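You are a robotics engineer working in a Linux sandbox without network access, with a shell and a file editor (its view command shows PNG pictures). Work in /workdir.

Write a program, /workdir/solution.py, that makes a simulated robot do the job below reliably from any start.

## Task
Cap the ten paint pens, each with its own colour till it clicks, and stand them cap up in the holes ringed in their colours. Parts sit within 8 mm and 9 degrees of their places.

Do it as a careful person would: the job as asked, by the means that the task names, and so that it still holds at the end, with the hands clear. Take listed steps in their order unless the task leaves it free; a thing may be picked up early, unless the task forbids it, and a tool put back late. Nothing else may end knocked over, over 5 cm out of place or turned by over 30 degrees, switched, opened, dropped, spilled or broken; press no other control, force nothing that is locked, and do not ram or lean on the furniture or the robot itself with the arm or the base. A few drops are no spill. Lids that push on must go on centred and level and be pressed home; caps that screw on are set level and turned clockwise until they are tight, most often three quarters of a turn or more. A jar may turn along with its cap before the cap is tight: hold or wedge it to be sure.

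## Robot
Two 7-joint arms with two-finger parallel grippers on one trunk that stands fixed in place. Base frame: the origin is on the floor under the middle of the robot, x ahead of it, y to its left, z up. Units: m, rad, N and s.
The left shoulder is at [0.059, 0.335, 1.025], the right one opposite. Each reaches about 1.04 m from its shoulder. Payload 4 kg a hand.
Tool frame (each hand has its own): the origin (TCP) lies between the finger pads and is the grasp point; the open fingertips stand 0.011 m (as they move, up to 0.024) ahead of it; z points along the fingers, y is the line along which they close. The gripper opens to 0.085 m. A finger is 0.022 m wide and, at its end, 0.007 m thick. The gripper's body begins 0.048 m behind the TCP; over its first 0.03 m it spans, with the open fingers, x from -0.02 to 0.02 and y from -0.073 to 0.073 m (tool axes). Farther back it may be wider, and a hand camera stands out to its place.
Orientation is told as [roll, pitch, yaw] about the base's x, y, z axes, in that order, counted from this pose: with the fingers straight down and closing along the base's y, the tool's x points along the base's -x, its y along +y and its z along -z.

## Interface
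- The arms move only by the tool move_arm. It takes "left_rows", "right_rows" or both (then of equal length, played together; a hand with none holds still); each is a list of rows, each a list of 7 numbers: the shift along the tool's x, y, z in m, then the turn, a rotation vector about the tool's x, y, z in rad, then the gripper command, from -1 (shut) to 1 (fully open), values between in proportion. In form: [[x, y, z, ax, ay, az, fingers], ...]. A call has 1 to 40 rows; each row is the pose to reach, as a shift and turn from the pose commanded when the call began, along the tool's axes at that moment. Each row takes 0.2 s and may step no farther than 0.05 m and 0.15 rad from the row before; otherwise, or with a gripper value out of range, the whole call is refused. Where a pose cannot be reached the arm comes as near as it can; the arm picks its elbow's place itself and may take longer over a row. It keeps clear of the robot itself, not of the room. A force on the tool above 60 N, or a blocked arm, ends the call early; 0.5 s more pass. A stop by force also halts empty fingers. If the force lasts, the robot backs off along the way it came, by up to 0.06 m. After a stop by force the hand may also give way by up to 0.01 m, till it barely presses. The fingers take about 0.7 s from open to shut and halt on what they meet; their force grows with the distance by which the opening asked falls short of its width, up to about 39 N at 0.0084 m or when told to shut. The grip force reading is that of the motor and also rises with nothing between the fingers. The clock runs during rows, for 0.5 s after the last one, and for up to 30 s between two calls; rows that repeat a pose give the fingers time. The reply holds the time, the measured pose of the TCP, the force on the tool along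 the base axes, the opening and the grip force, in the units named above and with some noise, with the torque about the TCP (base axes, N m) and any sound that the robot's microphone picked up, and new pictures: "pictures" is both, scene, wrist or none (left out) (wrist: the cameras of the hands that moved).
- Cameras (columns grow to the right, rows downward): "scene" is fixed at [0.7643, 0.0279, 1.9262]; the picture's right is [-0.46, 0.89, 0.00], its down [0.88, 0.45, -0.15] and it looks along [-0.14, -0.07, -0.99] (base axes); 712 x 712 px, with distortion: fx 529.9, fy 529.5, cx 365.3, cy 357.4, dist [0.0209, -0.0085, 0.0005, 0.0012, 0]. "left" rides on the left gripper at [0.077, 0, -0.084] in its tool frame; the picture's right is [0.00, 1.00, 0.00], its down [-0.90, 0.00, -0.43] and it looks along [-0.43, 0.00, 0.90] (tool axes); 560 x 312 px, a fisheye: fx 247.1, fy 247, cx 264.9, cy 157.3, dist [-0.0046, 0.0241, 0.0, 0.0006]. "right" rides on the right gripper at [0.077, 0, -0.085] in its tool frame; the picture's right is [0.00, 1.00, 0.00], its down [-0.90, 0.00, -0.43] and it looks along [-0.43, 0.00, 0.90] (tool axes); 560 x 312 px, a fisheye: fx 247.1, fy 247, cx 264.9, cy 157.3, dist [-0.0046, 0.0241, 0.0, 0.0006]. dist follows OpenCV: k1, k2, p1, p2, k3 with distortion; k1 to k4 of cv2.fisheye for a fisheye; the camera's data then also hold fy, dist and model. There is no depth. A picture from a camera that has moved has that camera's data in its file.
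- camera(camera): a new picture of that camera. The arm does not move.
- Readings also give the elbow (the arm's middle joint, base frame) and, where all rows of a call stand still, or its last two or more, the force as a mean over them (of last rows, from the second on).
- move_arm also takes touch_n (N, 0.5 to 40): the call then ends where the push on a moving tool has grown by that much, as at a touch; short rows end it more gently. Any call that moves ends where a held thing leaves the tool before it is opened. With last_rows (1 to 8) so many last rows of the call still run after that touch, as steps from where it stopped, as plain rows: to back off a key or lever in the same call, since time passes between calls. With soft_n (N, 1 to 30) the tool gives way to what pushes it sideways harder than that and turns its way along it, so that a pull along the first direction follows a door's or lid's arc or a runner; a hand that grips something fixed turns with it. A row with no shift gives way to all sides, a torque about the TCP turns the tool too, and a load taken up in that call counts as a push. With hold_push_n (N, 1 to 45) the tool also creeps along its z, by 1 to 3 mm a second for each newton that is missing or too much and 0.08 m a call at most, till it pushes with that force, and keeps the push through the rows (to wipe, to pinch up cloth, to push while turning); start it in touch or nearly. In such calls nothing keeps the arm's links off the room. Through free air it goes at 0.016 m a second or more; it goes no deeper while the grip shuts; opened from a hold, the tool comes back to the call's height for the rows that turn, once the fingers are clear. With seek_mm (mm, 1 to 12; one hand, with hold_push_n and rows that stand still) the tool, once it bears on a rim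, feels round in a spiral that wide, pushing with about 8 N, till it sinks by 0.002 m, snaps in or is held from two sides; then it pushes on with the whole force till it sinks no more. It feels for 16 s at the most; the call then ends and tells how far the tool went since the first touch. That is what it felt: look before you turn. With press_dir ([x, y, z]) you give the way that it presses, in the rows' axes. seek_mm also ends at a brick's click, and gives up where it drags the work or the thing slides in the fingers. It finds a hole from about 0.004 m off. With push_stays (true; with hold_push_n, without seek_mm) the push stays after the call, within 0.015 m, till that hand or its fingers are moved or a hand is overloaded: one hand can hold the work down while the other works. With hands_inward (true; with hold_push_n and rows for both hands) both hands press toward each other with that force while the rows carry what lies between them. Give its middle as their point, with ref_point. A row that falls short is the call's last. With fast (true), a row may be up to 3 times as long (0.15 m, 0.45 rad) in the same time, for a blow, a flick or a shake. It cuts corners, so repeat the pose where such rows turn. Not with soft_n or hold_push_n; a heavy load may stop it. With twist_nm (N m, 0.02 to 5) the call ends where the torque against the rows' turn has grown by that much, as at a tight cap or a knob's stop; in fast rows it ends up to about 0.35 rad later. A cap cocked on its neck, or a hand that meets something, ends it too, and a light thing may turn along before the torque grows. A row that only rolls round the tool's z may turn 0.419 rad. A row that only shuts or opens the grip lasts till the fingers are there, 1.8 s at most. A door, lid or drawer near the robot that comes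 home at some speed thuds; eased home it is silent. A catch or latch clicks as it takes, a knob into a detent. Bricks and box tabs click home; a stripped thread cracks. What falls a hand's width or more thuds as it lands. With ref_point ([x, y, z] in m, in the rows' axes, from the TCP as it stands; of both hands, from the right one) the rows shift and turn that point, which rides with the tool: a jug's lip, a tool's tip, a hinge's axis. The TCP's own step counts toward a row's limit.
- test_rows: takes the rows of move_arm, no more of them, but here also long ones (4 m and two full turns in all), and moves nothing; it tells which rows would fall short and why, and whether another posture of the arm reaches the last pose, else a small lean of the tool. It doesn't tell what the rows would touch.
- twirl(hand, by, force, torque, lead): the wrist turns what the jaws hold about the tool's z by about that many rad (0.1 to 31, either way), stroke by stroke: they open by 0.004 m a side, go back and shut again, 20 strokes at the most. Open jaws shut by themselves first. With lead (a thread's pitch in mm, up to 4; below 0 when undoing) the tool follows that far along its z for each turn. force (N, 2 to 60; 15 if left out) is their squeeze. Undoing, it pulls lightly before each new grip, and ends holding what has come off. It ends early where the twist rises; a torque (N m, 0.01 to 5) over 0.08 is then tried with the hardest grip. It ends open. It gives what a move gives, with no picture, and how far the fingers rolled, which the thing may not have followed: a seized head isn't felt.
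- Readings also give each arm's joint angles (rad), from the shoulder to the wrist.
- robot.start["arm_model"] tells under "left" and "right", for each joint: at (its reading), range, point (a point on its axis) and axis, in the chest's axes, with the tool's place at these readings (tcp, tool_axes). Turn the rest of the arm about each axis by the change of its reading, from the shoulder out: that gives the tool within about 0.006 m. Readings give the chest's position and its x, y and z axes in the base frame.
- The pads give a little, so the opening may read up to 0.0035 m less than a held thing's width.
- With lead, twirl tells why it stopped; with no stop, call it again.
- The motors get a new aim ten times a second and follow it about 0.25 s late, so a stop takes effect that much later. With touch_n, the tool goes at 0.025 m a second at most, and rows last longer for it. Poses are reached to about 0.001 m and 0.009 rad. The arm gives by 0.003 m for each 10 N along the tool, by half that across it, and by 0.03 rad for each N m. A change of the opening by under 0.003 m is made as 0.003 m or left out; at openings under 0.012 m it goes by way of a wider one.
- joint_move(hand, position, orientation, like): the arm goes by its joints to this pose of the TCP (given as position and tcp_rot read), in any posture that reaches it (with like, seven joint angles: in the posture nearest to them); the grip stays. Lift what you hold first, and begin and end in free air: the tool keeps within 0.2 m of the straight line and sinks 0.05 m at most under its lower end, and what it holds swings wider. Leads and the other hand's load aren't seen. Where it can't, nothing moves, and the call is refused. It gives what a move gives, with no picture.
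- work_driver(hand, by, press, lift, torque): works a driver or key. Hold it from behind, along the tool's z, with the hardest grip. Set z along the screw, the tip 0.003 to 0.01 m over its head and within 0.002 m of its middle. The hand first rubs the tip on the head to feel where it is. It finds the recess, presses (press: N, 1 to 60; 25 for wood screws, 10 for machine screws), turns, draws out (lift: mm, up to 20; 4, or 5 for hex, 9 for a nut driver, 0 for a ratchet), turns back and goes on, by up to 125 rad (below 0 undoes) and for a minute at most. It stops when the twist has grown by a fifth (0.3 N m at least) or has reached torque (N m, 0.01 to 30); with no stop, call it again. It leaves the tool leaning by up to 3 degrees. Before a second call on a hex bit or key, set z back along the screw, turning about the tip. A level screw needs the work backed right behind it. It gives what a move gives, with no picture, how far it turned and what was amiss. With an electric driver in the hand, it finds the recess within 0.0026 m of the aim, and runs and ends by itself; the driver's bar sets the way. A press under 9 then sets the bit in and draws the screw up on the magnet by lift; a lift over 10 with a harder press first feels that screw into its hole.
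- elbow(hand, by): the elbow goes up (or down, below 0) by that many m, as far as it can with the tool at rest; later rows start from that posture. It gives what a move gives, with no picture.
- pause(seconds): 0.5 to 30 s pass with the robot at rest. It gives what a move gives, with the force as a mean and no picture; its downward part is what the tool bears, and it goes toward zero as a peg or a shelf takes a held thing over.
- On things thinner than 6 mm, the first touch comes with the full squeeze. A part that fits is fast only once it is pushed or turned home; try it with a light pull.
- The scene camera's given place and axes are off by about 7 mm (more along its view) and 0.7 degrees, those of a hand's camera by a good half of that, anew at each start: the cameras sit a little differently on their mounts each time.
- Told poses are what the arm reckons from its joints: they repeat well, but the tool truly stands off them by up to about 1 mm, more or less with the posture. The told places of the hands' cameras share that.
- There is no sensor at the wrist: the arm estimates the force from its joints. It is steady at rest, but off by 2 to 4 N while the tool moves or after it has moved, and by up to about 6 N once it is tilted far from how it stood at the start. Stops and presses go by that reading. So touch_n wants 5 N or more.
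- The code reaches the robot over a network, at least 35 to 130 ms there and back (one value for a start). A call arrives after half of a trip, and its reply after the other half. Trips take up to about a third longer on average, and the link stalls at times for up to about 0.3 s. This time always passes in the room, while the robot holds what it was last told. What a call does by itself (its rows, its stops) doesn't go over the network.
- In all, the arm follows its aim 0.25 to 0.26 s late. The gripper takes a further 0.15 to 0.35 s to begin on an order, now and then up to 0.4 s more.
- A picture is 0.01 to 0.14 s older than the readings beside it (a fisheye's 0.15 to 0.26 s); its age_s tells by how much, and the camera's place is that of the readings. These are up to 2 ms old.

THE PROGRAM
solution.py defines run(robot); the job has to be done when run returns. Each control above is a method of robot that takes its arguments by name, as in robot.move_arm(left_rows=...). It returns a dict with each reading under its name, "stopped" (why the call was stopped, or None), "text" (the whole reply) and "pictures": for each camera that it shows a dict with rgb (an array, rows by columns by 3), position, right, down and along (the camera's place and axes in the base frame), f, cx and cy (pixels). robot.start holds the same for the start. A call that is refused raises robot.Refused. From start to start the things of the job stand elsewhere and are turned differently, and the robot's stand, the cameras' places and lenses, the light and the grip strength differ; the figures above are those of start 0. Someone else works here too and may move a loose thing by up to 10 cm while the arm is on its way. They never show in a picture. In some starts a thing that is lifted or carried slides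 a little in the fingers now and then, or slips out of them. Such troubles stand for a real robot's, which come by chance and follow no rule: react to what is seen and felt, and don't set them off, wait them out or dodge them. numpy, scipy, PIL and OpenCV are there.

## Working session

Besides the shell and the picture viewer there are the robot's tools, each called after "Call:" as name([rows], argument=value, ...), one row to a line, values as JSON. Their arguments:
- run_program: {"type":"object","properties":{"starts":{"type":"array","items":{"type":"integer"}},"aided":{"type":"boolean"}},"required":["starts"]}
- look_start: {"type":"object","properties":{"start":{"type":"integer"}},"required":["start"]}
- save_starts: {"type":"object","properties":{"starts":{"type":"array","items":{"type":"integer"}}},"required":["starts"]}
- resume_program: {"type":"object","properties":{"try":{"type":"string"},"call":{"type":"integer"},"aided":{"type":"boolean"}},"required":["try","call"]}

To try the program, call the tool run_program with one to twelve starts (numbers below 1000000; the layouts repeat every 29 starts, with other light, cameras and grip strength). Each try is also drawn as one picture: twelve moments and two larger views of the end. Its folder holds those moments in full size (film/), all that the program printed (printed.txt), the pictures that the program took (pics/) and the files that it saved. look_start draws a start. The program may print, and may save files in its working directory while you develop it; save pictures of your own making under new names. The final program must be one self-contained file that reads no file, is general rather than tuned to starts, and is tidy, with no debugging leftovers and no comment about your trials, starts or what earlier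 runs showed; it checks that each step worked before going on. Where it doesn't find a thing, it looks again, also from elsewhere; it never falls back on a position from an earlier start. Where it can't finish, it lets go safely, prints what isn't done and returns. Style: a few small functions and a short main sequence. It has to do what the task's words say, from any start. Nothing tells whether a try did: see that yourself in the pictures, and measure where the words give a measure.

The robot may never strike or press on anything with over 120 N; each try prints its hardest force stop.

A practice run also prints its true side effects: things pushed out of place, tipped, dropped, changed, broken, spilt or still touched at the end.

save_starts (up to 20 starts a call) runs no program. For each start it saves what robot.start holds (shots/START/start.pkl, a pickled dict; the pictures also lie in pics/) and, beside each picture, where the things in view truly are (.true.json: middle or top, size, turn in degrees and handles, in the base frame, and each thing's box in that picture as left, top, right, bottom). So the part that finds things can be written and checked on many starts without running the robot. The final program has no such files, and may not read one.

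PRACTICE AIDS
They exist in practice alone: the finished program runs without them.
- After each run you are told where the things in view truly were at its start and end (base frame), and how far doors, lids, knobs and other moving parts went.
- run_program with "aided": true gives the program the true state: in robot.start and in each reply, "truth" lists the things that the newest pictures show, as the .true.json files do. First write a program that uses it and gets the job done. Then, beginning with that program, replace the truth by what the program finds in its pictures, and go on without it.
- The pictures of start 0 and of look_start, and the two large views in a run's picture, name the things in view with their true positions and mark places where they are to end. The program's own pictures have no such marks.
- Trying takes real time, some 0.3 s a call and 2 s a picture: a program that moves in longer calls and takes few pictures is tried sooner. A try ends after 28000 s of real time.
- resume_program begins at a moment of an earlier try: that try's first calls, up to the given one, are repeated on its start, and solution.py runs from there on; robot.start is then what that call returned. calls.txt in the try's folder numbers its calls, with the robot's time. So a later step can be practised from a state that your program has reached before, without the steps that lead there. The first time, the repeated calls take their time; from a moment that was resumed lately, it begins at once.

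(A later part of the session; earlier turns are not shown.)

View /workdir/v/end0.png

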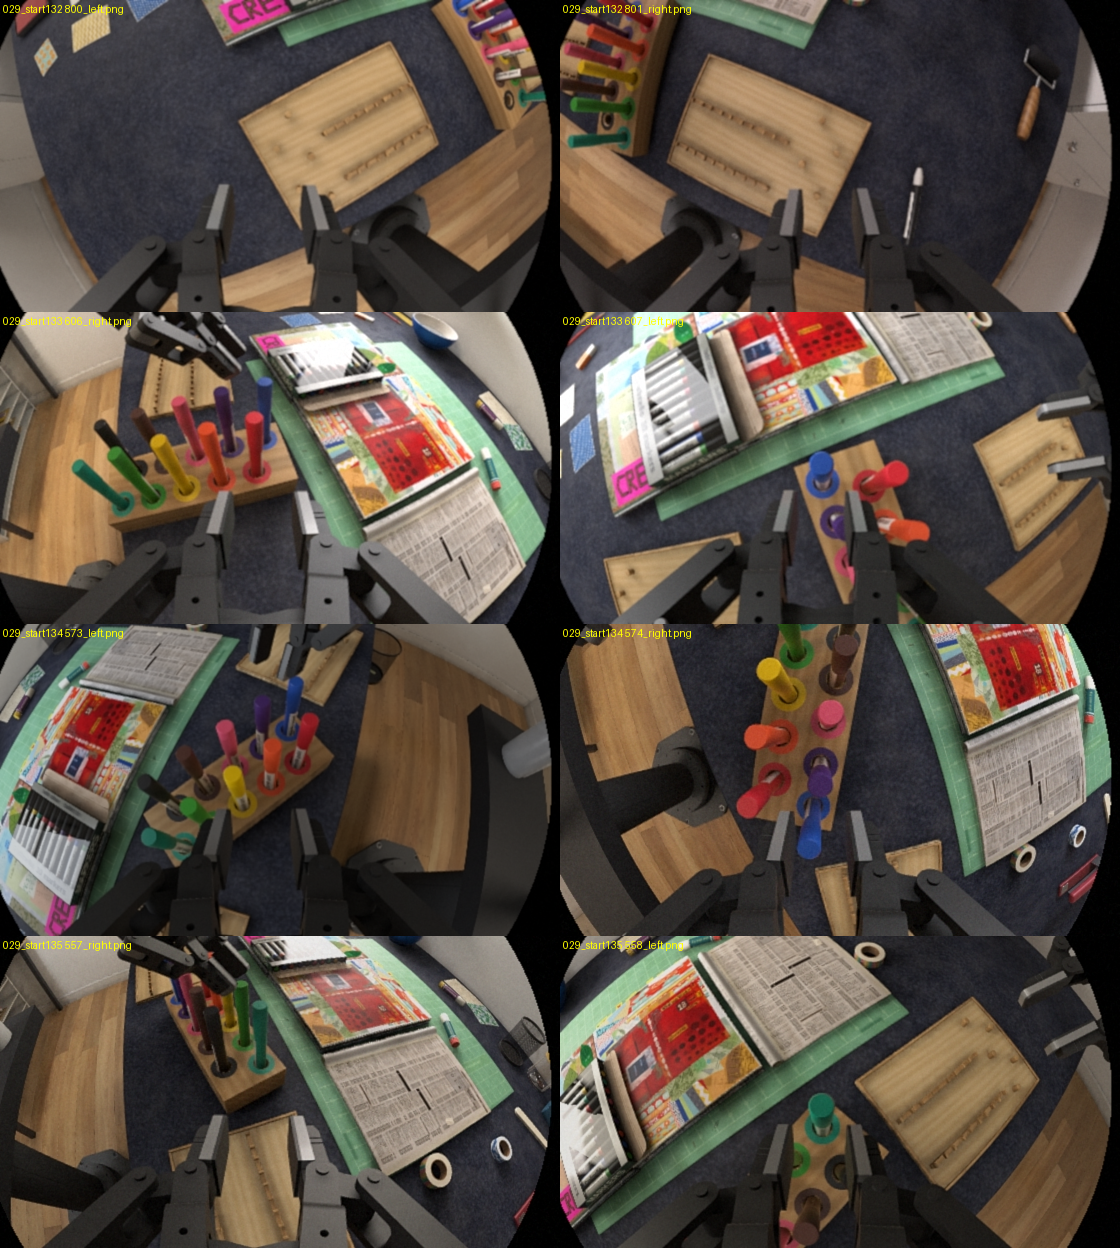

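View /workdir/v/end1.png

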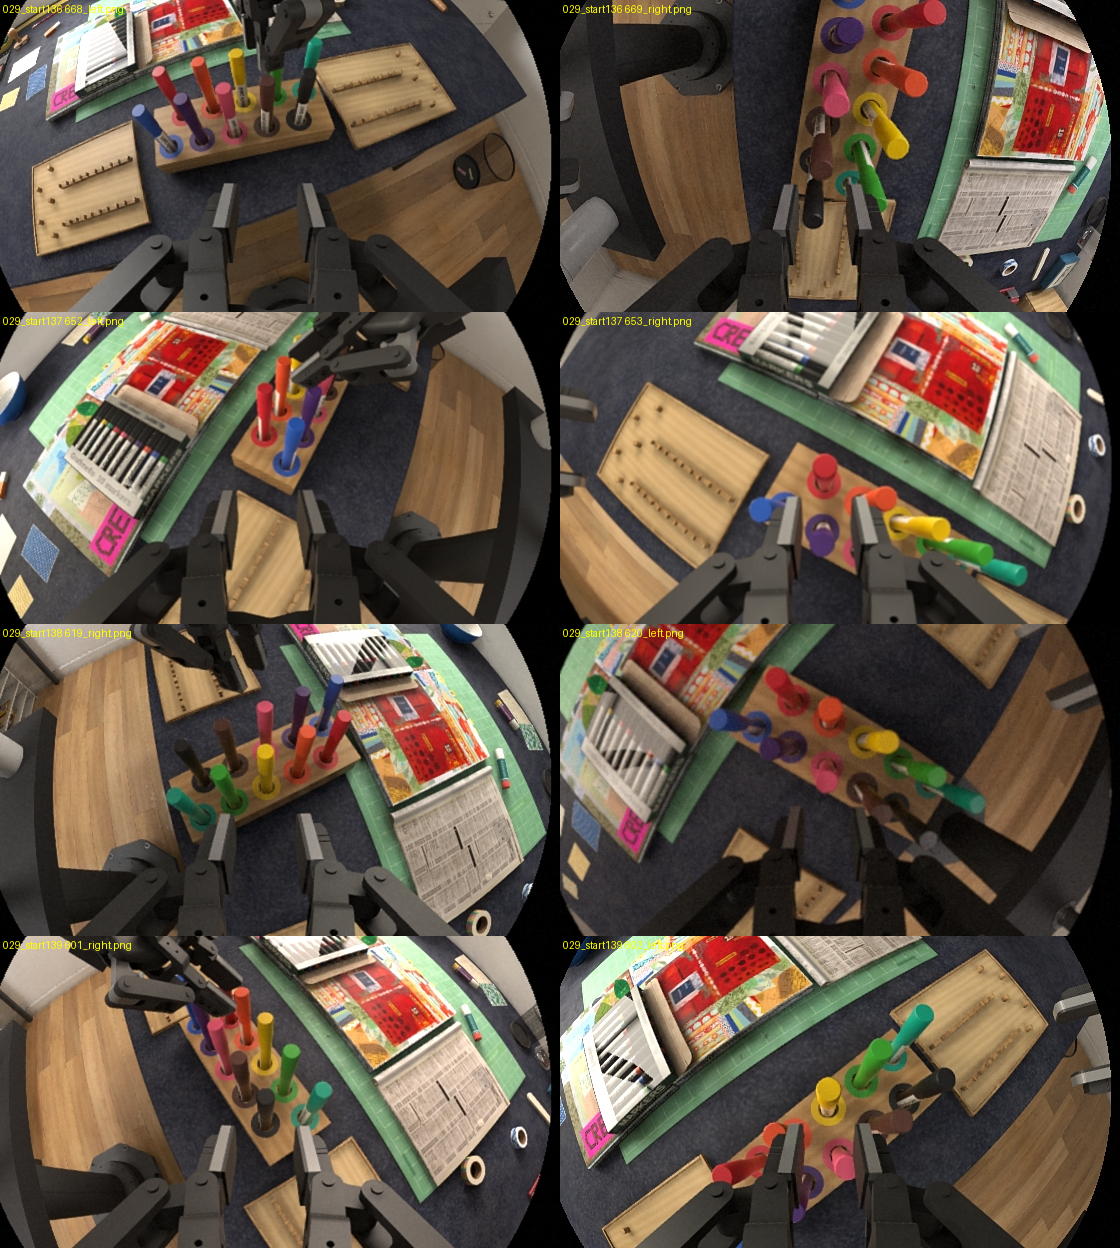

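```bash
cd /workdir && sed -n 520,980p solution.py
```

```text
    """The same moves, with rotation vectors that go on past half a turn instead of flipping."""
    moves = moves.copy()
    for last, vector in zip(moves[:, 3:], moves[1:, 3:]):
        vector[:] = min(vector, vector - 2 * np.pi * unit(vector), key=lambda option: norm(option - last))
    return moves


def crowding(routes):
    """0 where the hands and their loads keep well clear of each other along their routes."""
    paths = in_step(routes)
    return sum(over(-clearance(inv(paths[a]) @ paths[b], b.boxes(), a.balls(loaded=True)), -0.03, 0.01).sum()
               for a, b in itertools.permutations(paths))


class Rig:
    """Both arms; every move keeps the hands' readings up to date."""

    def __init__(self, robot):
        self.robot = robot
        self.hands = [Hand(name, robot.start) for name in ('left', 'right')]

    def other(self, hand):
        return self.hands[hand is self.hands[0]]

    def holder(self, thing):
        return next((hand for hand in self.hands if hand.load is thing), None)

    def call(self, control, **arguments):
        try:
            reply = control(**arguments)
        except self.robot.Refused as refusal:
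            raise Setback(f'a move was refused: {refusal}') from None
        for hand in self.hands:
            hand.read(reply)
        for hand in self.hands:
            if hand.load and hand.width < 0.009:
                lost, hand.load = hand.load, None
                lost.pose = None
                raise Setback(f'{lost} slipped from the {hand.name} hand')
        return reply

    def move(self, routes, settle=0, **options):
        """Moves each given hand through its list of poses, then rests for settle rows."""
        paths = in_step(routes)
        length, origins = max(map(len, paths.values())) + settle, {hand: hand.pose for hand in routes}
        for first in range(0, length, 40):
            for hand, path in paths.items():
                poses = path[np.arange(first, min(first + 40, length)).clip(max=len(path) - 1)]
                options.update(as_rows(hand, steps(inv(origins[hand]) @ poses)))
                origins[hand] = poses[-1]
            reply = self.call(self.robot.move_arm, **options)
            if reply['stopped']:
                break
        return reply

    def go(self, routes, settle=2):
        """A move through free air, which has to arrive."""
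        stopped = self.move(routes, settle)['stopped']
        for hand, route in routes.items():
            if stopped or offset(hand.pose, route[-1], 0.006, 0.05) > 1:
                hand.shunned.append(route[-1])
                raise Setback(f'the {hand.name} hand did not get to its goal ({stopped or "out of reach"})')

    def falling_short(self, routes):
        """The hands that could not follow their routes."""
        rows = {}
        for hand, path in in_step(routes).items():
            rows.update(as_rows(hand, unwrapped(steps(inv(hand.pose) @ path))[::-len(path) // 40][::-1]))
        try:
            verdict = self.robot.test_rows(**rows)['text']
        except self.robot.Refused:  # too long a way to be tested
            return []
        return [hand for hand in routes if f'{hand.name} hand would fall short' in verdict]

    def lift_elbows(self):
        for hand in self.hands:
            if hand.elbow_sags():
                self.call(self.robot.elbow, hand=hand.name, by=0.3)

    def unwind(self):
        """Takes the arms by their joints into the posture of rest, where the robot finds a way; the tools stay."""
        for hand in self.hands:
            with contextlib.suppress(self.robot.Refused):
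                hand.read(self.robot.joint_move(hand=hand.name, position=hand.pose[:3, 3].tolist(),
                                                orientation=[0, 0, np.pi], like=list(REST_JOINTS)))

    def fingers(self, hand, opening):
        hand.opening = opening
        self.move({hand: [hand.pose]})

    def pieces(self):
        return [piece for hand in self.hands for piece in hand.pieces()]

    def look(self, *hands):
        return [View(self.robot.camera(camera=hand.name)['pictures'][hand.name], hand, self.pieces()) for hand in hands]


# ---------------------------------------------------------------- the table

class Table:
    """What is known of the things. A thing's pose is None while it is lost."""

    def __init__(self, edge):
        self.edge = edge
        self.stand, self.trays = Thing('stand'), [Thing('tray'), Thing('tray')]
        self.pens = {colour: Thing('pen', colour) for colour in PAINTS}
        self.caps = {colour: Thing('cap', colour) for colour in PAINTS}
        self.stood = []

    def things(self, but=()):
        every = [self.stand, *self.trays, *self.pens.values(), *self.caps.values()]
        return [thing for thing in every if thing.pose is not None and thing not in but]

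    def balls(self, but=()):
        return np.vstack([np.zeros((0, 4))] + [thing.balls() for thing in self.things(but)])

    def floor(self, point):
        """The height of what lies under a point."""
        tops = [(tray, TRAY_HALF, TRAY_FLOOR) for tray in self.trays] + [(self.stand, STAND_HALF, STAND_HEIGHT)]
        return TABLE_Z + max([0] + [height for thing, half, height in tops if thing.pose is not None
                                    and (np.abs((inv(thing.pose) @ (*point[:3], 1))[:2]) < half).all()])

    def resting(self, pose, height):
        """The pose moved up or down to this height over what lies under it."""
        return shift(z=self.floor(pose[:3, 3]) + height - pose[2, 3]) @ pose

    def settled(self, pose, upright=False):
        """The nearest pose in which a rod lies on what is under it, or a cap stands there."""
        level = place(pose[:3, 3]) @ turn('z', np.degrees(np.arctan2(pose[1, 0], pose[0, 0])))
        return self.resting(level, CAP_HALF) @ turn('y', -90) if upright else self.resting(level, CAP_R)

    def holes(self):
        return apply(self.stand.pose, np.array(list(HOLES.values())))

    def seat(self, colour):
        """The pose of a pen that stands in its hole."""
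        return self.stand.pose @ place(HOLES[colour]) @ shift(z=PEN_HALF - HOLE_DEPTH) @ turn('y', -90)

    def strip(self, margin=0.0):
        """The low and high corner of the stretch of cloth along the table's front where the work lies."""
        front, back, side = self.edge - min(margin, 0.005), self.edge + 0.29 + margin, 0.62 + margin
        return np.array([front, -side]), np.array([back, side])

    def guesses(self, thing, views, low, high):
        """Poses between low and high in which the thing may rest."""
        if thing.kind == 'stand':
            return scan(thing.parts(), views, TABLE_Z + STAND_HEIGHT, low, high, np.arange(0, 360, 4), 1)
        if thing.kind == 'tray':
            return scan(thing.parts(), views, TABLE_Z, low, high, np.arange(-40, 41, 4), 1)
        if thing.kind == 'cap':
            end = [((thing.colour,), rod((0, CAP_R))[:, ::-1])]
            lying = scan(thing.parts(), views, TABLE_Z + 0.011, low, high, np.arange(0, 180, 15), 4)
            standing = scan(end, views, TABLE_Z + 0.036, low, high, [0], 3)
            return [self.settled(pose) for pose in lying] + [self.settled(pose, upright=True) for pose in standing]
        poses = scan(thing.parts(), views, TABLE_Z + 0.018, low, high, np.arange(0, 360, 6), 3)
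        in_tray = [self.floor(pose[:3, 3]) == TABLE_Z + TRAY_FLOOR for pose in poses]
        return list(map(self.resting, poses, np.where(in_tray, RACK_HEIGHT - TRAY_FLOOR, CAP_R)))

    def unhidden(self, thing, views, height=TABLE_Z):
        """The views without what might be mistaken for a thing at this height."""
        hiders = [pen for pen in self.pens.values()
                  if pen.colour in self.stood or (thing.kind, thing.colour) == ('cap', pen.colour)]
        if thing is not self.stand and height < TABLE_Z + STAND_HEIGHT:
            hiders.append(self.stand)
        pieces = [piece for other in hiders if other.pose is not None for piece in other.pieces()]
        return [view.without(pieces, 1) for view in views]

    def put(self, thing, pose):
        thing.pose = pose
        if thing is self.stand and pose is not None:
            for colour in self.stood:
                self.pens[colour].pose = self.seat(colour)

    def lose(self, thing, reason):
        """Notes that a thing is not where it was thought to be."""
        thing.misses, thing.pose = (*thing.misses, thing.pose[:2, 3]), None
        return Setback(f'{thing} {reason}')

    def doubt(self, thing, pose):
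        """What speaks against a find at this pose: clutter behind the strip, a miss there, a ring or another thing."""
        misses = sum(norm(pose[:2, 3] - miss) < 0.02 for miss in thing.misses)
        doubt = 0.12 * (pose[0, 3] > self.strip()[1][0]) + 0.08 * misses
        if thing.colour:
            others, own = self.balls(but=[thing, self.stand, *self.trays]), replace(thing, pose=pose).balls()
            doubt += 0.3 * (norm(others[:, None, :3] - own[:, :3], axis=2) < 0.008).any()
            if self.stand.pose is not None:
                doubt += 0.2 * (norm(pose[:2, 3] - self.seat(thing.colour)[:2, 3]) < 0.018)
        return doubt

    def fallen(self, thing, views, low, high):
        """Poses with their match in which a thing may have come to rest on other things or on the stand."""
        searches = [(TABLE_Z + height, low, high) for height in (0.012, 0.03)]
        if self.stand.pose is not None:
            middle = self.stand.pose[:2, 3]
            searches.append((TABLE_Z + STAND_HEIGHT + CAP_R, middle - 0.13, middle + 0.13))
        for height, *area in searches:
            shown = self.unhidden(thing, views, height)
            for guess in scan(thing.parts(), shown, height, *area, np.arange(0, 360, 15 if thing.kind == 'cap' else 6)):
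                if height < TABLE_Z + STAND_HEIGHT:
                    pose, match = tumble(thing, tumble(thing, guess, shown, 0.004)[0], shown, 0.002)
                    yield pose, match - 0.03
                elif self.floor(guess[:3, 3]) == TABLE_Z + STAND_HEIGHT:
                    yield slide(thing, slide(thing, guess, shown, 0.004)[0], shown, 0.0015)

    def find(self, thing, views, low, high, lost=False):
        """Looks for a thing between low and high; sets its pose, or None."""
        shown = self.unhidden(thing, views)
        finds = [slide(thing, guess, shown, 0.004) for guess in self.guesses(thing, shown, low, high)]
        if thing.pose is not None:
            pose, match = slide(thing, thing.pose, self.unhidden(thing, views, thing.pose[2, 3]), 0.004)
            finds.append((pose, match + 0.08))
        if lost:
            finds += self.fallen(thing, views, low, high)
        pose = max(finds, key=lambda find: find[1] - 2 * self.doubt(thing, find[0]))[0]
        shown, upright = self.unhidden(thing, views, pose[2, 3]), abs(pose[2, 0]) > 0.85
        pose, match = slide(thing, self.settled(pose, upright) if upright else pose, shown, 0.0015)
        if thing.colour and not upright:
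            propped = tumble(thing, pose, shown, 0.003)
            if propped[1] > match + (0.03 if lost else 0.1):
                pose, match = propped
        self.put(thing, pose if match - self.doubt(thing, pose) > 0.42 else None)

    def recheck(self, thing, views):
        """Confirms and refines a thing's pose from close by."""
        views = self.unhidden(thing, views, thing.pose[2, 3])
        pose, match = slide(thing, slide(thing, thing.pose, views, 0.004)[0], views, 0.0015)
        if match - self.doubt(thing, pose) < 0.3:
            raise self.lose(thing, 'is not where it was')
        self.put(thing, pose)

    def unmoved(self, thing, views):
        """Whether a thing still shows where it was last seen; a place where it was found again is trusted."""
        found_again = any(norm(thing.pose[:2, 3] - miss) < 0.004 for miss in thing.misses)
        return found_again or slide(thing, thing.pose, self.unhidden(thing, views, thing.pose[2, 3]), 0.001)[1] > 0.2

    def refresh(self, thing, views, but):
        """Brings a thing and its neighbours up to date."""
        for other in self.things(but=[thing, *but]):
            gap = norm(other.balls()[:, :3] - thing.pose[:3, 3], axis=1).min()
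            if other.kind in ('cap', 'tray') and gap < 0.05:
                pose, match = slide(other, other.pose, views, 0.0015)
                other.pose = pose if match > 0.5 else other.pose
            elif other is self.stand and gap < 0.15:
                holes_in_view = sum(view.shows(self.holes()[None]).sum() for view in views)
                if holes_in_view > 3 and slide(other, other.pose, self.unhidden(other, views), 0.002)[1] < 0.15:
                    raise self.lose(other, 'has been moved')
        self.recheck(thing, views)

    def find_all(self, views, but=(), margin=0.0):
        self.find(self.stand, views, *self.strip())
        for tray, side in zip(self.trays, (1, -1)):
            self.find(tray, views, (self.edge + 0.04, 0.3 * side - 0.25), (self.edge + 0.27, 0.3 * side + 0.25))
        for thing in [*self.pens.values(), *self.caps.values()]:
            if thing not in but and thing.colour not in self.stood:
                lost = margin > 0 and thing.pose is None
                self.find(thing, views, *self.strip(margin * lost), lost)


def fit_lying(thing, guess, views, spread):
    """Fits a thing on the table; a pen may have rolled its label to the top."""
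    finds = [fit(thing.parts(), guess, views, spread, 0.002, lying=True)]
    if 'pen' in thing.kind and finds[0][1] < 0.55:
        finds.append(fit(thing.parts(label_up=True), guess, views, spread, 0.002, lying=True))
    return max(finds, key=lambda find: find[1])


def slide(thing, guess, views, error):
    """Fits a thing that rests on a level surface, where it can only shift and swivel."""
    up, size = np.abs(guess[2, :3]) > 0.7, {'cap': 0.03, 'stand': 0.2, 'tray': 0.2}.get(thing.kind, 0.1)
    return fit_lying(thing, guess, views, np.r_[error * ~up, error / size * up * (0, 1, 1)])


def tumble(thing, guess, views, error):
    """Fits a cap or pen that may be propped up on something."""
    size = 0.03 if thing.kind == 'cap' else 0.1
    return fit_lying(thing, guess, views, error * np.array([1, 1, 2, 0, 2.5 / size, 1 / size]))


def fit_held(hand, views):
    """Fits a hand's load, which most likely sits as it did, but may have slid or swivelled between the pads.

    Returns its pose and the match.
    """
    load, pads = hand.load, hand.pose @ shift(z=TIP - 0.01)
    parts, points = load.parts(), np.vstack([points for _, points in load.parts()])
    best = fit(parts, load.pose, views, (0.0015, 0.0005, 0.0015, 0, 0.025, 0.005), 0.01)
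    for angle, depth in itertools.product((0, -10, 10, -22, 22, -36, 36), (0, -0.012, 0.012)):
        if (abs(angle) <= 10 and not depth) or best[1] < 0.4:
            guess = pads @ shift(z=depth) @ turn('y', angle) @ inv(pads) @ load.pose
            pose, _ = fit(parts, guess, views, (0.005, 0.0003, 0.005, 0, 0.06, 0.003))
            pose, match = fit(parts, pose, views, (0.001, 0.0005, 0.001, 0, 0.02, 0.005))
            slid = norm(apply(pose - load.pose, points), axis=1).mean()
            best = max(best, (pose, match - min(8 * slid, 0.06)), key=lambda found: found[1])
    return best


def ring_sightings(view, stand):
    """Where the view shows the middles of the stand's rings: pairs of a place on the stand and a pixel."""
    guess = scan(stand.parts(), [view], stand.pose[2, 3], stand.pose[:2, 3] - 0.03, stand.pose[:2, 3] + 0.03,
                 np.degrees(steps(stand.pose)[5]) + np.arange(-4, 5, 2), 1)[0]
    pose = fit(stand.parts(), guess, [view], (0.003, 0.003, 0.003, 0.01, 0.01, 0.02))[0]
    for (looks, points), hole in zip(stand.parts(), HOLES.values()):
        if view.shows(apply(pose, (points - hole) * 1.3 + hole)[None]).all():
            ring, match = fit([(looks, points - hole)], pose @ place(hole), [view], (0.001, 0.001, 0, 0, 0, 0))
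            if match > 0.5:
                yield hole, view.pixels(ring[None, :3, 3])[0]


def solve_mounts(hands, views, stand):
    """Corrects where the cameras sit on the hands, so that all views agree on the stand; tells whether they do."""
    sightings = [(view, *map(np.array, zip(*seen))) for view in views if (seen := list(ring_sightings(view, stand)))]
    if any(sum(len(holes) for view, holes, _ in sightings if view.hand is hand) < 12 for hand in hands):
        return False
    level = place((*stand.pose[:2, 3], TABLE_Z + STAND_HEIGHT), (0, 0, steps(stand.pose)[5]))
    expected = np.array([(1, 1, 0.0015, 0.01, 0.01, 1)] + [(0.004,) * 3 + (0.007,) * 3] * 2).ravel()

    def misses(x):
        moved, *mounts = place(*np.split(x.reshape(3, 6), 2, axis=1))
        errors = [view.pixels(apply(level @ moved, holes), view.told @ mounts[hands.index(view.hand)]) - pixels
                  for view, holes, pixels in sightings]
        return np.r_[np.vstack(errors).ravel(), 0.5 * x / expected]

    best = least_squares(misses, np.zeros(18), x_scale=0.01, loss='soft_l1', f_scale=0.5)
    if best.fun[:-18].std() > 0.8:
        return False
    moved, hands[0].mount, hands[1].mount = place(*np.split(best.x.reshape(3, 6), 2, axis=1))
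    stand.pose = level @ moved
    return True


# ---------------------------------------------------------------- planning

HOVER, APART, TIP = 0.07, 0.075, fingertip(0.016)


def hold_at(station, deep, lean):
    """A rod's pose in the tool frame: gripped at station along it, the fingertips deep past its axis.

    At lean 0 its x axis points to the camera's side, at 90 into the hand.
    """
    return shift(z=TIP - deep) @ turn('y', lean) @ shift(x=-station)


def holds_across(*stations):
    return [hold_at(station, 0.009, lean) for station in stations for lean in (0, 180)]


def lean_of(hold):
    return np.degrees(np.arctan2(-hold[2, 0], hold[0, 0]))


def centred(hold):
    """The nearest pose that shut fingers allow."""
    return shift(x=hold[0, 3], z=hold[2, 3]) @ (turn('y', lean_of(hold)) if abs(hold[1, 0]) < 0.7 else turn('z', 90))


def combinations(*options):
    """For each list of options, its value in every combination of them all."""
    return np.array(list(itertools.product(*options))).T


def cheapest(plans):
    return min(plans, key=lambda plan: plan[0])


def tightness(gap):
    return over(-gap, -0.004, 0.0025) + over(-gap, 0, 0.001)


def plan_grip(hand, pose, radius, hold, spread, flip, balls, floor):
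    """Varies a hold (station, deep, lean, roll) on a rod at pose for the most room round the fingers.

    Returns the cost, the tool pose and the opening.
    """
    boxes = hand_boxes(2 * radius + 0.0035, radius)
    tips = np.vstack(box_corners(boxes[:4]))

    def tools(changes):
        station, deep, lean, roll = (hold + changes).T
        return pose @ turn('x', roll) @ inv(hold_at(station, deep, lean)) @ turn('z', flip)

    def cost(changes):
        poses, aside, deeper = tools(changes), np.abs(changes[:, 0]), changes[:, 1]
        return (tightness(clearance(poses, boxes, balls)) + tightness(apply(poses, tips)[..., 2].min(1) - floor + 0.002)
                + over(-deeper, 0, 0.004) + over(-hold[1] - deeper, 0.002, 0.001) + over(deeper, 0, 0.003)
                + over(aside, 0, 0.014) + over(aside, 1.8 * spread[0], 0.002)
                + over(np.arccos(-poses[:, 2, 2].clip(-1, 1)), 0, 0.8)
                + hand.strain(poses @ shift(z=-HOVER)) + over(hand.posture(poses)[0], 0.715, 0.003)
                + 0.1 * norm(steps(inv(hand.pose) @ poses)[:, 3:], axis=1))

    best = maximise(lambda changes: -cost(changes), np.array(spread), 9, 140)[None]
    spare = clearance(tools(best), boxes, balls)[0] - 0.003
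    return cost(best)[0], tools(best)[0], 2 * radius + 0.0035 + np.clip(spare, 0, 0.006)


def plan_pick(hand, thing, table, station):
    """The best grip on an upright or lying rod; a cap with no room at its sides is taken by its two ends."""
    middle, (x, y, z) = thing.pose[:3, 3], thing.pose[:3, 0]
    balls = table.balls(but=[thing])
    distance = norm(balls[:, :3] - middle, axis=1)
    balls = balls[(distance < 0.075) | ((distance < 0.25) & (balls[:, 2] + balls[:, 3] > TABLE_Z + 0.035))]
    if thing.kind == 'cap' and middle[0] > table.strip()[1][0]:  # it may have rolled up against the clutter there
        ledge = np.array([thing.balls()[:, 0].max() + CAP_R + 0.009, middle[1], TABLE_Z + 0.009])
        balls = np.vstack([balls, beads(ledge - (0, 0.06, 0), ledge + (0, 0.06, 0), 0.009)])
    room = balls, table.floor(middle)
    if abs(z) > 0.7:
        pose, spread = place(middle) @ turn('y', -90), (0.003, 0.002, 15, 35)
        return cheapest(plan_grip(hand, pose, CAP_R, (0.008, 0.008, 90, roll), spread, 0, *room)
                        for roll in (0, 90, 180, 270))
    pose = place(middle) @ turn('z', np.degrees(np.arctan2(y, x))) @ turn('y', -np.degrees(np.arcsin(z)))
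    hold = station, 0.006 if thing.kind == 'cap' else 0.009, 0, 180
    best = cheapest(plan_grip(hand, pose, CAP_R, hold, (0.01, 0.003, 15, 12), flip, *room) for flip in (0, 180))
    if thing.kind == 'cap' and best[0] > 1:
        pose, hold, spread = pose @ turn('z', 90), (0, 0.008, 0, 180), (0.004, 0.003, 15, 0)
        cost, *endwise = cheapest(plan_grip(hand, pose, CAP_HALF + 0.001, hold, spread, flip, *room)
                                  for flip in (0, 180))
        best = cheapest([best, (cost + 0.3, *endwise)])
    return best


def beside(holder_pose, pose):
    """A place for the second hand from which it can come straight in to pose."""
    return place(APART * (holder_pose[:3, 2] - pose[:3, 2])) @ pose


def lead_in(hand, grip, pen=np.eye(4)):
    """Where a hand begins its straight way to a grip: a cap comes along the pen, empty fingers from behind."""
    return place(0.045 * pen[:3, 0]) @ grip if hand.load else grip @ shift(z=-0.04)


def hidden(points):
    """How far points in a hand's tool frame lie behind its fingers or outside its camera's picture."""
    x, y, z = np.moveaxis(points - CAMERA, -1, 0)
    up, side = x / z.clip(0.01), np.abs(y) / z.clip(0.01)
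    return (over(-up, 0.55 + 0.3 * side.clip(max=0.7), 0.2) + over(up, 0.12, 0.1) + over(side, 1.3, 0.2)).mean(-1)


def plan_show(holder, second, grip):
    """Where the second hand waits beside its grip so that each camera sees the other's load, all in the pen's frame."""
    first = inv(holder.hold)
    along, ahead, away = combinations(np.linspace(-0.12, 0.06, 10), (0, 0.035, 0.07), (0, 0.025, 0.05))
    poses = place(away[:, None] * first[:3, 2]) @ beside(first, grip) @ shift(x=along, z=ahead)
    cost = (hidden(apply(inv(poses), np.linspace((-0.05, 0, 0), (0.07, 0, 0), 5)))
            + np.abs(along) + 3 * ahead + 5 * away
            + over(-clearance(poses, second.boxes(), holder.balls(first, loaded=True)), -0.035, 0.01))
    if second.load:
        cost += 2 * hidden(apply(inv(first) @ poses @ second.hold, rod((-CAP_HALF, 0), (CAP_HALF, 0))))
    return cost.min(), poses[cost.argmin()]


def plan_meeting(holder, second, holds, centre):
    """Places holder's pen in the air for the second hand to have it in one of holds.

    Returns the cost, the pen's pose, and in its frame the second hand's waiting pose, roll about the pen and hold.
    """
    options = list(itertools.product(range(0, 360, 30), holds))
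    grips = np.array([turn('x', roll) @ inv(hold) for roll, hold in options])
    first = inv(holder.hold)
    gaps = clearance(grips, second.boxes(), holder.balls(first))
    between = np.degrees(np.arccos((grips[:, :3, 1] @ first[:3, 1]).clip(-1, 1)))
    awkward = tightness(gaps - 0.003) + ((between - 90) / 40) ** 2
```

```bash
cd /workdir && sed -n 980,1409p solution.py
```

```text
    awkward = tightness(gaps - 0.003) + ((between - 90) / 40) ** 2
    heading, rise, spin = combinations(range(0, 360, 20), range(-45, 61, 15), range(0, 360, 20))
    pens = place(centre) @ turn('z', heading) @ turn('y', -rise) @ turn('x', spin) @ shift(x=-0.02)

    def cost(hand, poses):
        lowest = apply(poses, np.vstack(box_corners(hand_boxes(0.03)[4:])))[..., 2].min(-1)
        return (hand.strain(poses) + over(poses[:, 2, 2], -0.6, 0.4) + over(hand.side * poses[:, 1, 2], -0.4, 0.3)
                + over(-lowest, -0.96, 0.02) + bool(hand.load) * over(centre[0] - poses[:, 0, 3], 0.04, 0.05))

    own = cost(holder, pens @ first) + (rise / 90) ** 2
    pens, own = pens[np.argsort(own)[:250]], np.sort(own)[:250]
    plans = []
    for k in np.argsort(awkward)[:24]:
        unseen, show = plan_show(holder, second, grips[k])
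        start = lead_in(second, grips[k])
        waiting = np.max([cost(second, pens @ pose) for pose in (show, beside(first, start), start)], 0)
        total = own + awkward[k] + unseen + waiting + cost(second, pens @ grips[k])
        plans.append((total.min(), pens[total.argmin()], show, *options[k]))
    return cheapest(plans)


def plan_standing(hand, hold, table, colour):
    """The cost and tool pose of the easiest way to stand a pen that is held so."""
    yaw, short = combinations(range(0, 360, 10), (0, 0.007, 0.014))
    poses = table.seat(colour) @ turn('x', yaw) @ shift(x=short) @ inv(hold)
    balls = np.vstack([table.stand.balls()] + [table.pens[other].balls() for other in table.stood])
    cost = (hand.strain(poses) + hand.strain(shift(z=0.145 - short) @ poses) + 60 * short
            + tightness(clearance(poses, hand_boxes(0.026), balls) - 0.002)
            + over(np.arccos(-poses[:, 2, 2].clip(-1, 1)), 0, 0.9) + over(poses[:, 2, 2], -0.5, 0.05))
    return cost.min(), poses[cost.argmin()]


def plan_watch(watcher, hole, worker, pose):
    """A pose from which to see a pen go into its hole, clear of the hand at pose that brings it."""
    heading, tilt = combinations(range(20, 130, 10), (45, 55))
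    poses = aim(hole + (0, 0, 0.04), 0.21, -watcher.side * heading, tilt)
    gaps = clearance(poses, hand_boxes(0.03), np.vstack([worker.balls(shift(z=z) @ pose) for z in (0, 0.07, 0.145)]))
    sideways = np.abs(unit(poses[:, :2, 2]) @ pose[:2, 1])
    return poses[np.argmin(watcher.strain(poses) + over(-gaps, -0.07, 0.02) + over(-sideways, -1, 0.5))]


def inward(hand, pose, table):
    """The pose, moved away from the table's edge if the hand would carry its load near it."""
    return shift(x=max(table.edge + 0.15 - (pose @ hand.hold)[0, 3], 0)) @ pose if hand.load else pose


def plan_lift(hand, goal, table):
    """A route to goal that is just high enough to pass over what stands on the table."""
    standing = np.array([table.pens[colour].pose[:2, 3] for colour in table.stood]).reshape(-1, 2)
    for height in (0, 0.88, 0.94, 1.0, SAFE_Z):
        start, end = hand.raised(hand.pose, height), hand.raised(goal, height)
        route = [start, inward(hand, start, table) if norm(start[:2, 3] - end[:2, 3]) > 0.1 else start, end]
        points = apply(np.vstack([start[None], *hand.legs(route)[1:]]), hand.balls(loaded=True)[:, :3]).reshape(-1, 3)
        near = (norm(points[:, None, :2] - standing, axis=2) < 0.06).any(1)
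        if (points[:, 2] > TABLE_Z + np.where(near, 0.175, 0.055)).all():
            break
    return [*route, goal]


def plan_routes(goals, table):
    """Routes for both hands that keep them off the table's things and off each other, the best first."""
    plans = [{hand: plan_lift(hand, goal, table) for hand, goal in goals.items()}]
    for apart in (0.06, 0.12, 0.2):
        plans.append({})
        for hand, goal in goals.items():
            start, end = (hand.raised(pose, SAFE_Z) for pose in (hand.pose, goal))
            plans[-1][hand] = [start, *(shift(y=apart * hand.side) @ pose for pose in (start, end)), end, goal]
    costs = [2 * k + crowding(routes) for k, routes in enumerate(plans)]
    return [plans[k] for k in np.argsort(costs) if costs[k] < min(costs) + 7]


def plan_laying(hand, table):
    """The tool pose that sets the hand's load down on a free patch of cloth, as flat as the hand can tilt it."""
    low, high = table.strip(-0.08)
    x, y = combinations(np.linspace(low[0], high[0], 8), np.linspace(low[1], high[1], 50))
    spots, balls = np.c_[x, y, np.full(len(x), TABLE_Z)], table.balls(but=[hand.load])
    tilt = min(range(-30, 46), key=lambda tilt: abs((turn('y', tilt) @ hand.hold)[2, 0]) + 0.001 * abs(tilt))
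    poses = aim(spots, 0, -20 * hand.side, tilt) @ place(-hand.hold[:3, 3])
    lowest = apply(poses @ hand.hold, np.vstack([points for _, points in hand.load.parts()]))[..., 2].min(1)
    poses = shift(z=TABLE_Z + 0.001 - lowest) @ poses
    tall = balls[:, 2] > TABLE_Z + 0.06
    room = (norm(spots[:, None, :2] - balls[:, :2], axis=2) - 0.06 * tall).min(1, initial=1)
    cost = (over(-room, -0.05 if hand.load.kind == 'cap' else -0.09, 0.005)
            + over(-clearance(poses, hand.boxes(), balls), -0.015, 0.003) + hand.strain(poses @ shift(z=-HOVER))
            + over(table.edge - x, -0.15, 0.05) + 5 * norm(spots - hand.pose[:3, 3], axis=1)
            + [100 * (table.floor(spot) > TABLE_Z) for spot in spots])
    return poses[cost.argmin()]

# ---------------------------------------------------------------- the job

def clicked(reply):
    return 'snap' in str(reply.get('heard'))


class Job:
    def __init__(self, robot):
        self.rig, self.headings = Rig(robot), itertools.cycle((0, -25, 15))
        self.tolerance = np.inf  # the highest cost at which a grip is tried
        self.table = Table(front_edge([View(robot.start['pictures'][hand.name], hand) for hand in self.rig.hands]))

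    def loads(self):
        return [hand.load for hand in self.rig.hands if hand.load]

    def travel(self, goals):
        """Takes the hands to their goals; a hand with no goal waits at its side of the table."""
        waits = {hand: aim((self.table.edge + 0.17, 0.42 * hand.side, 0.9 if hand.load else 1.0), 0, tilt=15)
                 for hand in self.rig.hands}
        goals = waits | goals
        self.rig.lift_elbows()
        for unwind in (any(hand.wound_up() for hand in goals), True):
            if unwind:
                rests = {hand: aim((0.58, 0.38 * hand.side, 1.12), 0) for hand in goals}
                self.rig.move(plan_routes(rests, self.table)[0], settle=1)
                self.rig.unwind()
            for routes in plan_routes(goals, self.table):
                if not (short := self.rig.falling_short(routes)):
                    return self.rig.go(routes)
        for hand in short:
            hand.shunned.append(goals[hand])
        raise Setback(f'the {short[0].name} hand cannot reach its goal')

    def table_views(self, *hands):
        pieces = [piece for load in self.loads() for piece in load.pieces()]
        return [view.without(pieces, 3) for view in self.rig.look(*hands)]

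    def survey(self):
        """Pictures of the whole work area, each time from other places."""
        views, heading = [], next(self.headings)
        for x, y in ((0.02, 0.38), (0.12, 0.18), (0.23, 0.36)):
            poses = {hand: aim((self.table.edge + x, y * hand.side, TABLE_Z), 0.25, heading * hand.side, 20)
                     for hand in self.rig.hands}
            self.travel({hand: hand.raised(pose, SAFE_Z if hand.load else 0) for hand, pose in poses.items()})
            views += self.table_views(*self.rig.hands)
        return views

    def prepare(self):
        """Calibrates both cameras on the stand's rings and finds everything."""
        stand = self.table.stand
        for _ in range(4):
            overview = self.survey()
            stand.pose = slide(stand, self.table.guesses(stand, overview, *self.table.strip())[0], overview, 0.004)[0]
            views = []
            for distance, tilt, twist in ((0.13, 38, -85), (0.19, 42, 0), (0.13, 38, 85)):
                self.travel({hand: aim(stand.pose[:3, 3], distance, -70 * hand.side, tilt, twist * hand.side)
                             for hand in self.rig.hands})
                views += self.rig.look(*self.rig.hands)
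            if solve_mounts(self.rig.hands, views + overview, stand):
                self.table.find_all(overview)
                return
        raise Setback('the stand was not seen well enough to calibrate the cameras')

    def locate(self, thing):
        """Looks again, from other places and farther round, while the thing or the stand is lost."""
        margins = [0.05, 0.1, 0.15]
        while lost := [item for item in (thing, self.table.stand) if item.pose is None]:
            if not margins:
                raise Hindrance(f'{lost[0]} is not to be seen')
            self.table.find_all(self.survey(), self.loads(), margins.pop(0))

    def sight_grip(self, hand, thing, station):
        """Hovers over a thing and plans the grip anew from a fresh picture; returns the grip and its opening."""
        hand.opening = 0.036
        for looks in range(3):
            cost, grip, opening = plan_pick(hand, thing, self.table, station)
            hover = grip @ shift(z=-HOVER)
            if cost > self.tolerance:
                raise Hindrance(f'there is no room to grip {thing}')
            if looks and offset(hand.pose, hover, 0.045, 0.5) < 1:
                break
            self.travel({hand: hover})
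            if looks < 2:
                self.table.refresh(thing, self.table_views(hand), self.loads())
        return grip, opening

    def grasp(self, hand, thing, station):
        """Shuts the fingers on a thing and lifts it, after a last look from just above it."""
        self.locate(thing)
        grip, opening = self.sight_grip(hand, thing, station)
        hand.opening = opening
        self.rig.go({hand: [grip @ shift(z=-0.05), grip @ shift(z=-0.022)]})
        if self.table.unmoved(thing, self.table_views(hand)):
            self.rig.move({hand: [grip]}, touch_n=8)
        if norm(hand.pose[:3, 3] - grip[:3, 3]) < 0.007:
            self.rig.fingers(hand, 0)
            if 0.011 < hand.width < 0.019 < opening < 0.04 or 0.035 < hand.width < 0.042 < opening:
                hand.take(thing, thing.pose)
                lifted = shift(z=0.02) @ hand.pose
                return self.rig.move({hand: [lifted, lifted @ shift(z=-0.06)]}, settle=1)
            self.rig.fingers(hand, opening + 0.003)
        self.rig.move({hand: [hand.pose @ shift(z=-HOVER)]})
        hand.shunned.append(hand.pose)
        raise self.table.lose(thing, 'was missed')

    def pick(self, hand, thing, station=0.0):
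        """Picks a thing up; what is caught by its ends or by the fingertips only is laid in the open and taken anew."""
        for _ in range(3):
            self.grasp(hand, thing, station)
            if -0.0012 < hand.width - 2 * (CAP_R if thing.kind == 'cap' else PEN_R) < 0.004:
                return
            self.put_down(hand)
        raise Setback(f'found no firm grip on {thing}')

    def release(self, hand, opening, retreat):
        hand.load = None
        self.rig.fingers(hand, opening)
        self.rig.move({hand: [hand.pose @ shift(z=-retreat)]}, settle=1)

    def put_down(self, hand):
        """Lays the load on a free patch of cloth; a pen that is held by its end changes hands first."""
        load = hand.load
        by_end = load.kind == 'capped pen' and abs(hand.hold[2, 0]) > 0.7
        if by_end and attempt(self.hand_over, hand, holds_across(-0.012, -0.03)):
            hand = self.rig.other(hand)
        if hand.load:
            pose = plan_laying(hand, self.table)
            self.travel({hand: shift(z=0.08) @ pose})
            self.rig.go({hand: [shift(z=0.03) @ pose]})
            self.rig.move({hand: [shift(z=-0.002) @ pose]}, touch_n=7)
            load.pose = self.table.settled(load.pose)
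            self.release(hand, hand.width + 0.012, HOVER)

    def check_holds(self, views):
        """Measures how each load sits in its fingers; it may have slid or swivelled there."""
        for hand in self.rig.hands:
            if hand.load:
                pose, match = fit_held(hand, views)
                if match < 0.22:
                    raise Setback(f'{hand.load} does not show in the {hand.name} hand')
                hand.take(hand.load, pose)

    def meet(self, holder, second, holds):
        """Brings the hands together and measures their loads; returns second's roll about the pen and its hold."""
        centre = np.clip(self.table.edge + 0.18, 0.64, 0.73), 0, 1.02
        cost, pen, show, roll, hold = plan_meeting(holder, second, holds, centre)
        if cost > 40:
            raise Hindrance(f'the hands cannot meet at {holder.load} with these grips')
        self.travel({holder: pen @ inv(holder.hold), second: pen @ show})
        self.check_holds(self.rig.look(holder, second))
        return roll, hold

    def line_up(self, holder, second, grip):
        """Brings the second hand from beside the meeting place to where it can go straight to its grip."""
        start = lead_in(second, grip, holder.load.pose)
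        self.rig.go({second: [beside(holder.pose, start), start]})

    def hand_over(self, giver, holds):
        pen, taker = giver.load, self.rig.other(giver)
        taker.opening = 0.044
        roll, hold = self.meet(giver, taker, holds)
        grip = pen.pose @ turn('x', roll) @ inv(hold)
        self.line_up(giver, taker, grip)
        self.rig.move({taker: [grip]}, settle=1)
        self.rig.fingers(taker, 0)
        if not 0.012 < taker.width < 0.021:
            self.release(taker, 0.044, HOVER)
            raise Setback(f'the {taker.name} hand missed {pen}')
        taker.take(pen, pen.pose)
        self.release(giver, 0.032, HOVER)

    def push_home(self, hand, home, pen):
        """Feels the cap onto the pen and pushes ever harder till it clicks; returns None, or how far short it stays."""
        inward, last = -pen.pose[:3, 0], home
        for push in (0.028, 0.040, 0.052):
            touch = self.rig.move({hand: [place(0.022 * inward) @ last]}, touch_n=9)
            short, last = (home[:3, 3] - hand.pose[:3, 3]) @ inward, hand.pose
            depths = [*np.arange(0.006, push, 0.006), push, push, push / 2, 0.002]
            if clicked(touch):
                return None
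            if not touch['stopped'] or short > 0.012:
                break
            if clicked(self.rig.move({hand: [place(depth * inward) @ last for depth in depths]})):
                return None
        return short

    def press_cap(self, pen_hand, cap_hand):
        pen, cap = pen_hand.load, cap_hand.load
        roll, _ = self.meet(pen_hand, cap_hand, [cap_hand.hold @ shift(x=-CAP_SEAT)])
        home, outward = pen.pose @ turn('x', roll) @ shift(x=CAP_SEAT) @ inv(cap_hand.hold), pen.pose[:3, 0]
        self.line_up(pen_hand, cap_hand, home)
        short = self.push_home(cap_hand, home, pen)
        if short is not None:
            self.rig.move({cap_hand: [place(0.06 * outward) @ home]})
            if short > 0.025:  # the nib met the closed end
                cap_hand.take(cap, cap.pose @ turn('y', 180))
            raise Setback(f'{cap} did not click; it stopped {short * 1000:.0f} mm short')
        pen.kind = 'capped pen'
        del self.table.caps[pen.colour]
        self.release(cap_hand, 0.032, HOVER)

    def stand_pen(self, hand):
        pen, watcher, table = hand.load, self.rig.other(hand), self.table
        for _ in range(3):
            grip = plan_standing(hand, hand.hold, table, pen.colour)[1]
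            seat = table.seat(pen.colour)
            self.travel({hand: shift(z=seat[2, 3] + 0.145 - (grip @ hand.hold)[2, 3]) @ grip,
                         watcher: plan_watch(watcher, seat[:3, 3] - (0, 0, PEN_HALF - HOLE_DEPTH), hand, grip)})
            self.check_holds(views := self.rig.look(watcher, hand))
            table.recheck(table.stand, [view.without(pen.pieces(), 2) for view in views])
            if norm(table.seat(pen.colour)[:2, 3] - pen.pose[:2, 3]) < 0.02:
                break
        grip = plan_standing(hand, hand.hold, table, pen.colour)[1]
        short = (grip @ hand.hold)[2, 3] - table.seat(pen.colour)[2, 3]
        above = shift(z=HOLE_DEPTH + 0.012 - short) @ grip
        self.rig.go({hand: [shift(z=0.145 - short) @ grip, above]})
        self.rig.move({hand: [shift(z=-0.006) @ grip]}, touch_n=7)
        if pen.pose[2, 3] - table.seat(pen.colour)[2, 3] > HOLE_DEPTH - 0.012:
            self.rig.move({hand: [shift(z=0.13) @ hand.pose]})
            raise Setback(f'{pen} missed its hole')
        self.release(hand, 0.026, 0.06)
        table.stood.append(pen.colour)
        pen.pose = table.seat(pen.colour)
        if fit(pen.parts()[-1:], pen.pose, self.rig.look(watcher, hand), (0.002, 0.002, 0.002, 0, 0.03, 0.03))[1] < 0.2:
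            self.rig.move({hand: [shift(z=0.06) @ hand.pose]})
            table.stood.remove(pen.colour)
            raise table.lose(pen, 'does not stand in its hole')

    def easiest(self, thing, station=0.0):
        """The cost of picking a thing up with the better hand, and that hand."""
        return cheapest((plan_pick(hand, thing, self.table, station)[0], hand) for hand in self.rig.hands)

    def fetch_pen(self, hand, pen):
        other = self.rig.other(hand)
        if self.rig.holder(pen) is None:
            self.locate(pen)
            if plan_pick(hand, pen, self.table, -0.012)[0] < plan_pick(other, pen, self.table, -0.033)[0] + 2:
                self.pick(hand, pen, -0.012)
            else:
                if other.load:
                    self.put_down(other)
                self.pick(other, pen, -0.033)
        if other.load is pen:
            self.hand_over(other, holds_across(0.004, -0.045))

    def check_mouth(self, hand):
        """Sees whether the end of the held cap that faces the camera is the dark mouth or the closed end."""
        cap, view = hand.load, self.rig.look(hand)[0]
        pose, _ = fit(cap.parts(), cap.pose, [view], (0.002, 0.0005, 0.002, 0, 0.03, 0.005))
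        end = np.sign((inv(pose) @ view.pose[:, 3])[0]) * CAP_HALF
        rings = apply(pose, rod((end, 0.0035), (end, 0.007))).reshape(2, -1, 3)
        inside, rim = np.log(view.sample(view.rgb, rings).sum(-1) + 10)
        hollow = np.percentile(rim, 40) - np.percentile(inside, 15) > 0.24
        if hollow == (end > 0):
            hand.take(cap, cap.pose @ turn('y', 180))

    def cap_pen(self, pen, cap):
        self.locate(cap)
        cap_hand = self.rig.holder(cap) or self.easiest(cap)[1]
        pen_hand = self.rig.other(cap_hand)
        self.fetch_pen(pen_hand, pen)
        if cap_hand.load is None:
            self.pick(cap_hand, cap)
            self.check_mouth(cap_hand)
        self.press_cap(pen_hand, cap_hand)

    def regrip(self, pen):
        """Passes a capped pen between the hands till one has it by the cap in a way that can stand it."""
        tops = [hold_at(0.057, 0.009, 90 - tilt) for tilt in (0, 15, 25, 35, 45, 55)]
        for _ in range(5):
            holder = self.rig.holder(pen)
            by_cap = holder.station() > 0.04
            if by_cap and holder.width < 0.01565:  # it has the thinner barrel, so the cap is at the other end
                holder.take(pen, pen.pose @ shift(x=CAP_SEAT + CAP_HALF - PEN_HALF) @ turn('y', 180))
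            elif by_cap and plan_standing(holder, holder.hold, self.table, pen.colour)[0] < 8:
                return holder
            own, other = ([plan_standing(hand, hold, self.table, pen.colour)[0] for hold in tops]
                          for hand in (holder, self.rig.other(holder)))
            if not by_cap and min(other) < max(5, min(own)):
                self.hand_over(holder, [tops[np.argmin(other)]])
            else:
                self.hand_over(holder, holds_across(0.018, 0.004, -0.045))
        raise Setback(f'found no grip to stand {pen}')

    def finish_pen(self, colour):
        """Takes one pen from whatever state it is in to its hole."""
        pen = self.table.pens[colour]
        for hand in self.rig.hands:
            if hand.load and hand.load.colour != colour:
                self.put_down(hand)
            elif hand.load:
                hand.shunned.append(hand.pose)
        if pen.kind == 'pen':
            self.cap_pen(pen, self.table.caps[colour])
        self.locate(pen)
        if self.rig.holder(pen) is None:
            self.pick(self.easiest(pen, -0.012)[1], pen, -0.012)
        self.stand_pen(self.regrip(pen))
        for hand in self.rig.hands:
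            hand.shunned.clear()

    def difficulty(self, colour):
        """Low where the cap is easy to take, or where standing pens would later be in the way."""
        things = [thing for thing in (self.table.pens[colour], self.table.caps.get(colour)) if thing]
        if any(thing.pose is None for thing in [*things, self.table.stand]):
            return np.inf
        room = min(norm(self.table.holes()[:, :2] - thing.pose[:2, 3], axis=1).min() for thing in things)
        return self.easiest(things[-1])[0] + 40 * min(room, 0.15)

    def let_go(self):
        """Lays down whatever is held and parks the hands."""
        for hand in self.rig.hands:
            if hand.load:
                self.put_down(hand)
        self.travel({})


def attempt(step, *arguments, tries=1):
    """Tries a step till it works; tells whether it did."""
    for _ in range(tries):
        try:
            step(*arguments)
            return True
        except Setback as setback:
            print('Setback:', setback)
            if isinstance(setback, Hindrance):
                break
    return False


def run(robot):
    job, rounds = Job(robot), dict.fromkeys(PAINTS, 0)
    if attempt(job.prepare, tries=2):
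        while todo := [colour for colour in PAINTS if colour not in job.table.stood and rounds[colour] < 4]:
            colour = min(todo, key=lambda colour: (rounds[colour], job.difficulty(colour)))
            rounds[colour] += 1
            job.tolerance = 12 * rounds[colour] ** 2
            if not attempt(job.finish_pen, colour, tries=4):
                attempt(job.let_go, tries=3)
    attempt(job.let_go, tries=3)
    undone = [colour for colour in PAINTS if colour not in job.table.stood]
    print('Not done: ' + ', '.join(undone) if undone else 'All ten pens are capped and stand in their holes.')
```

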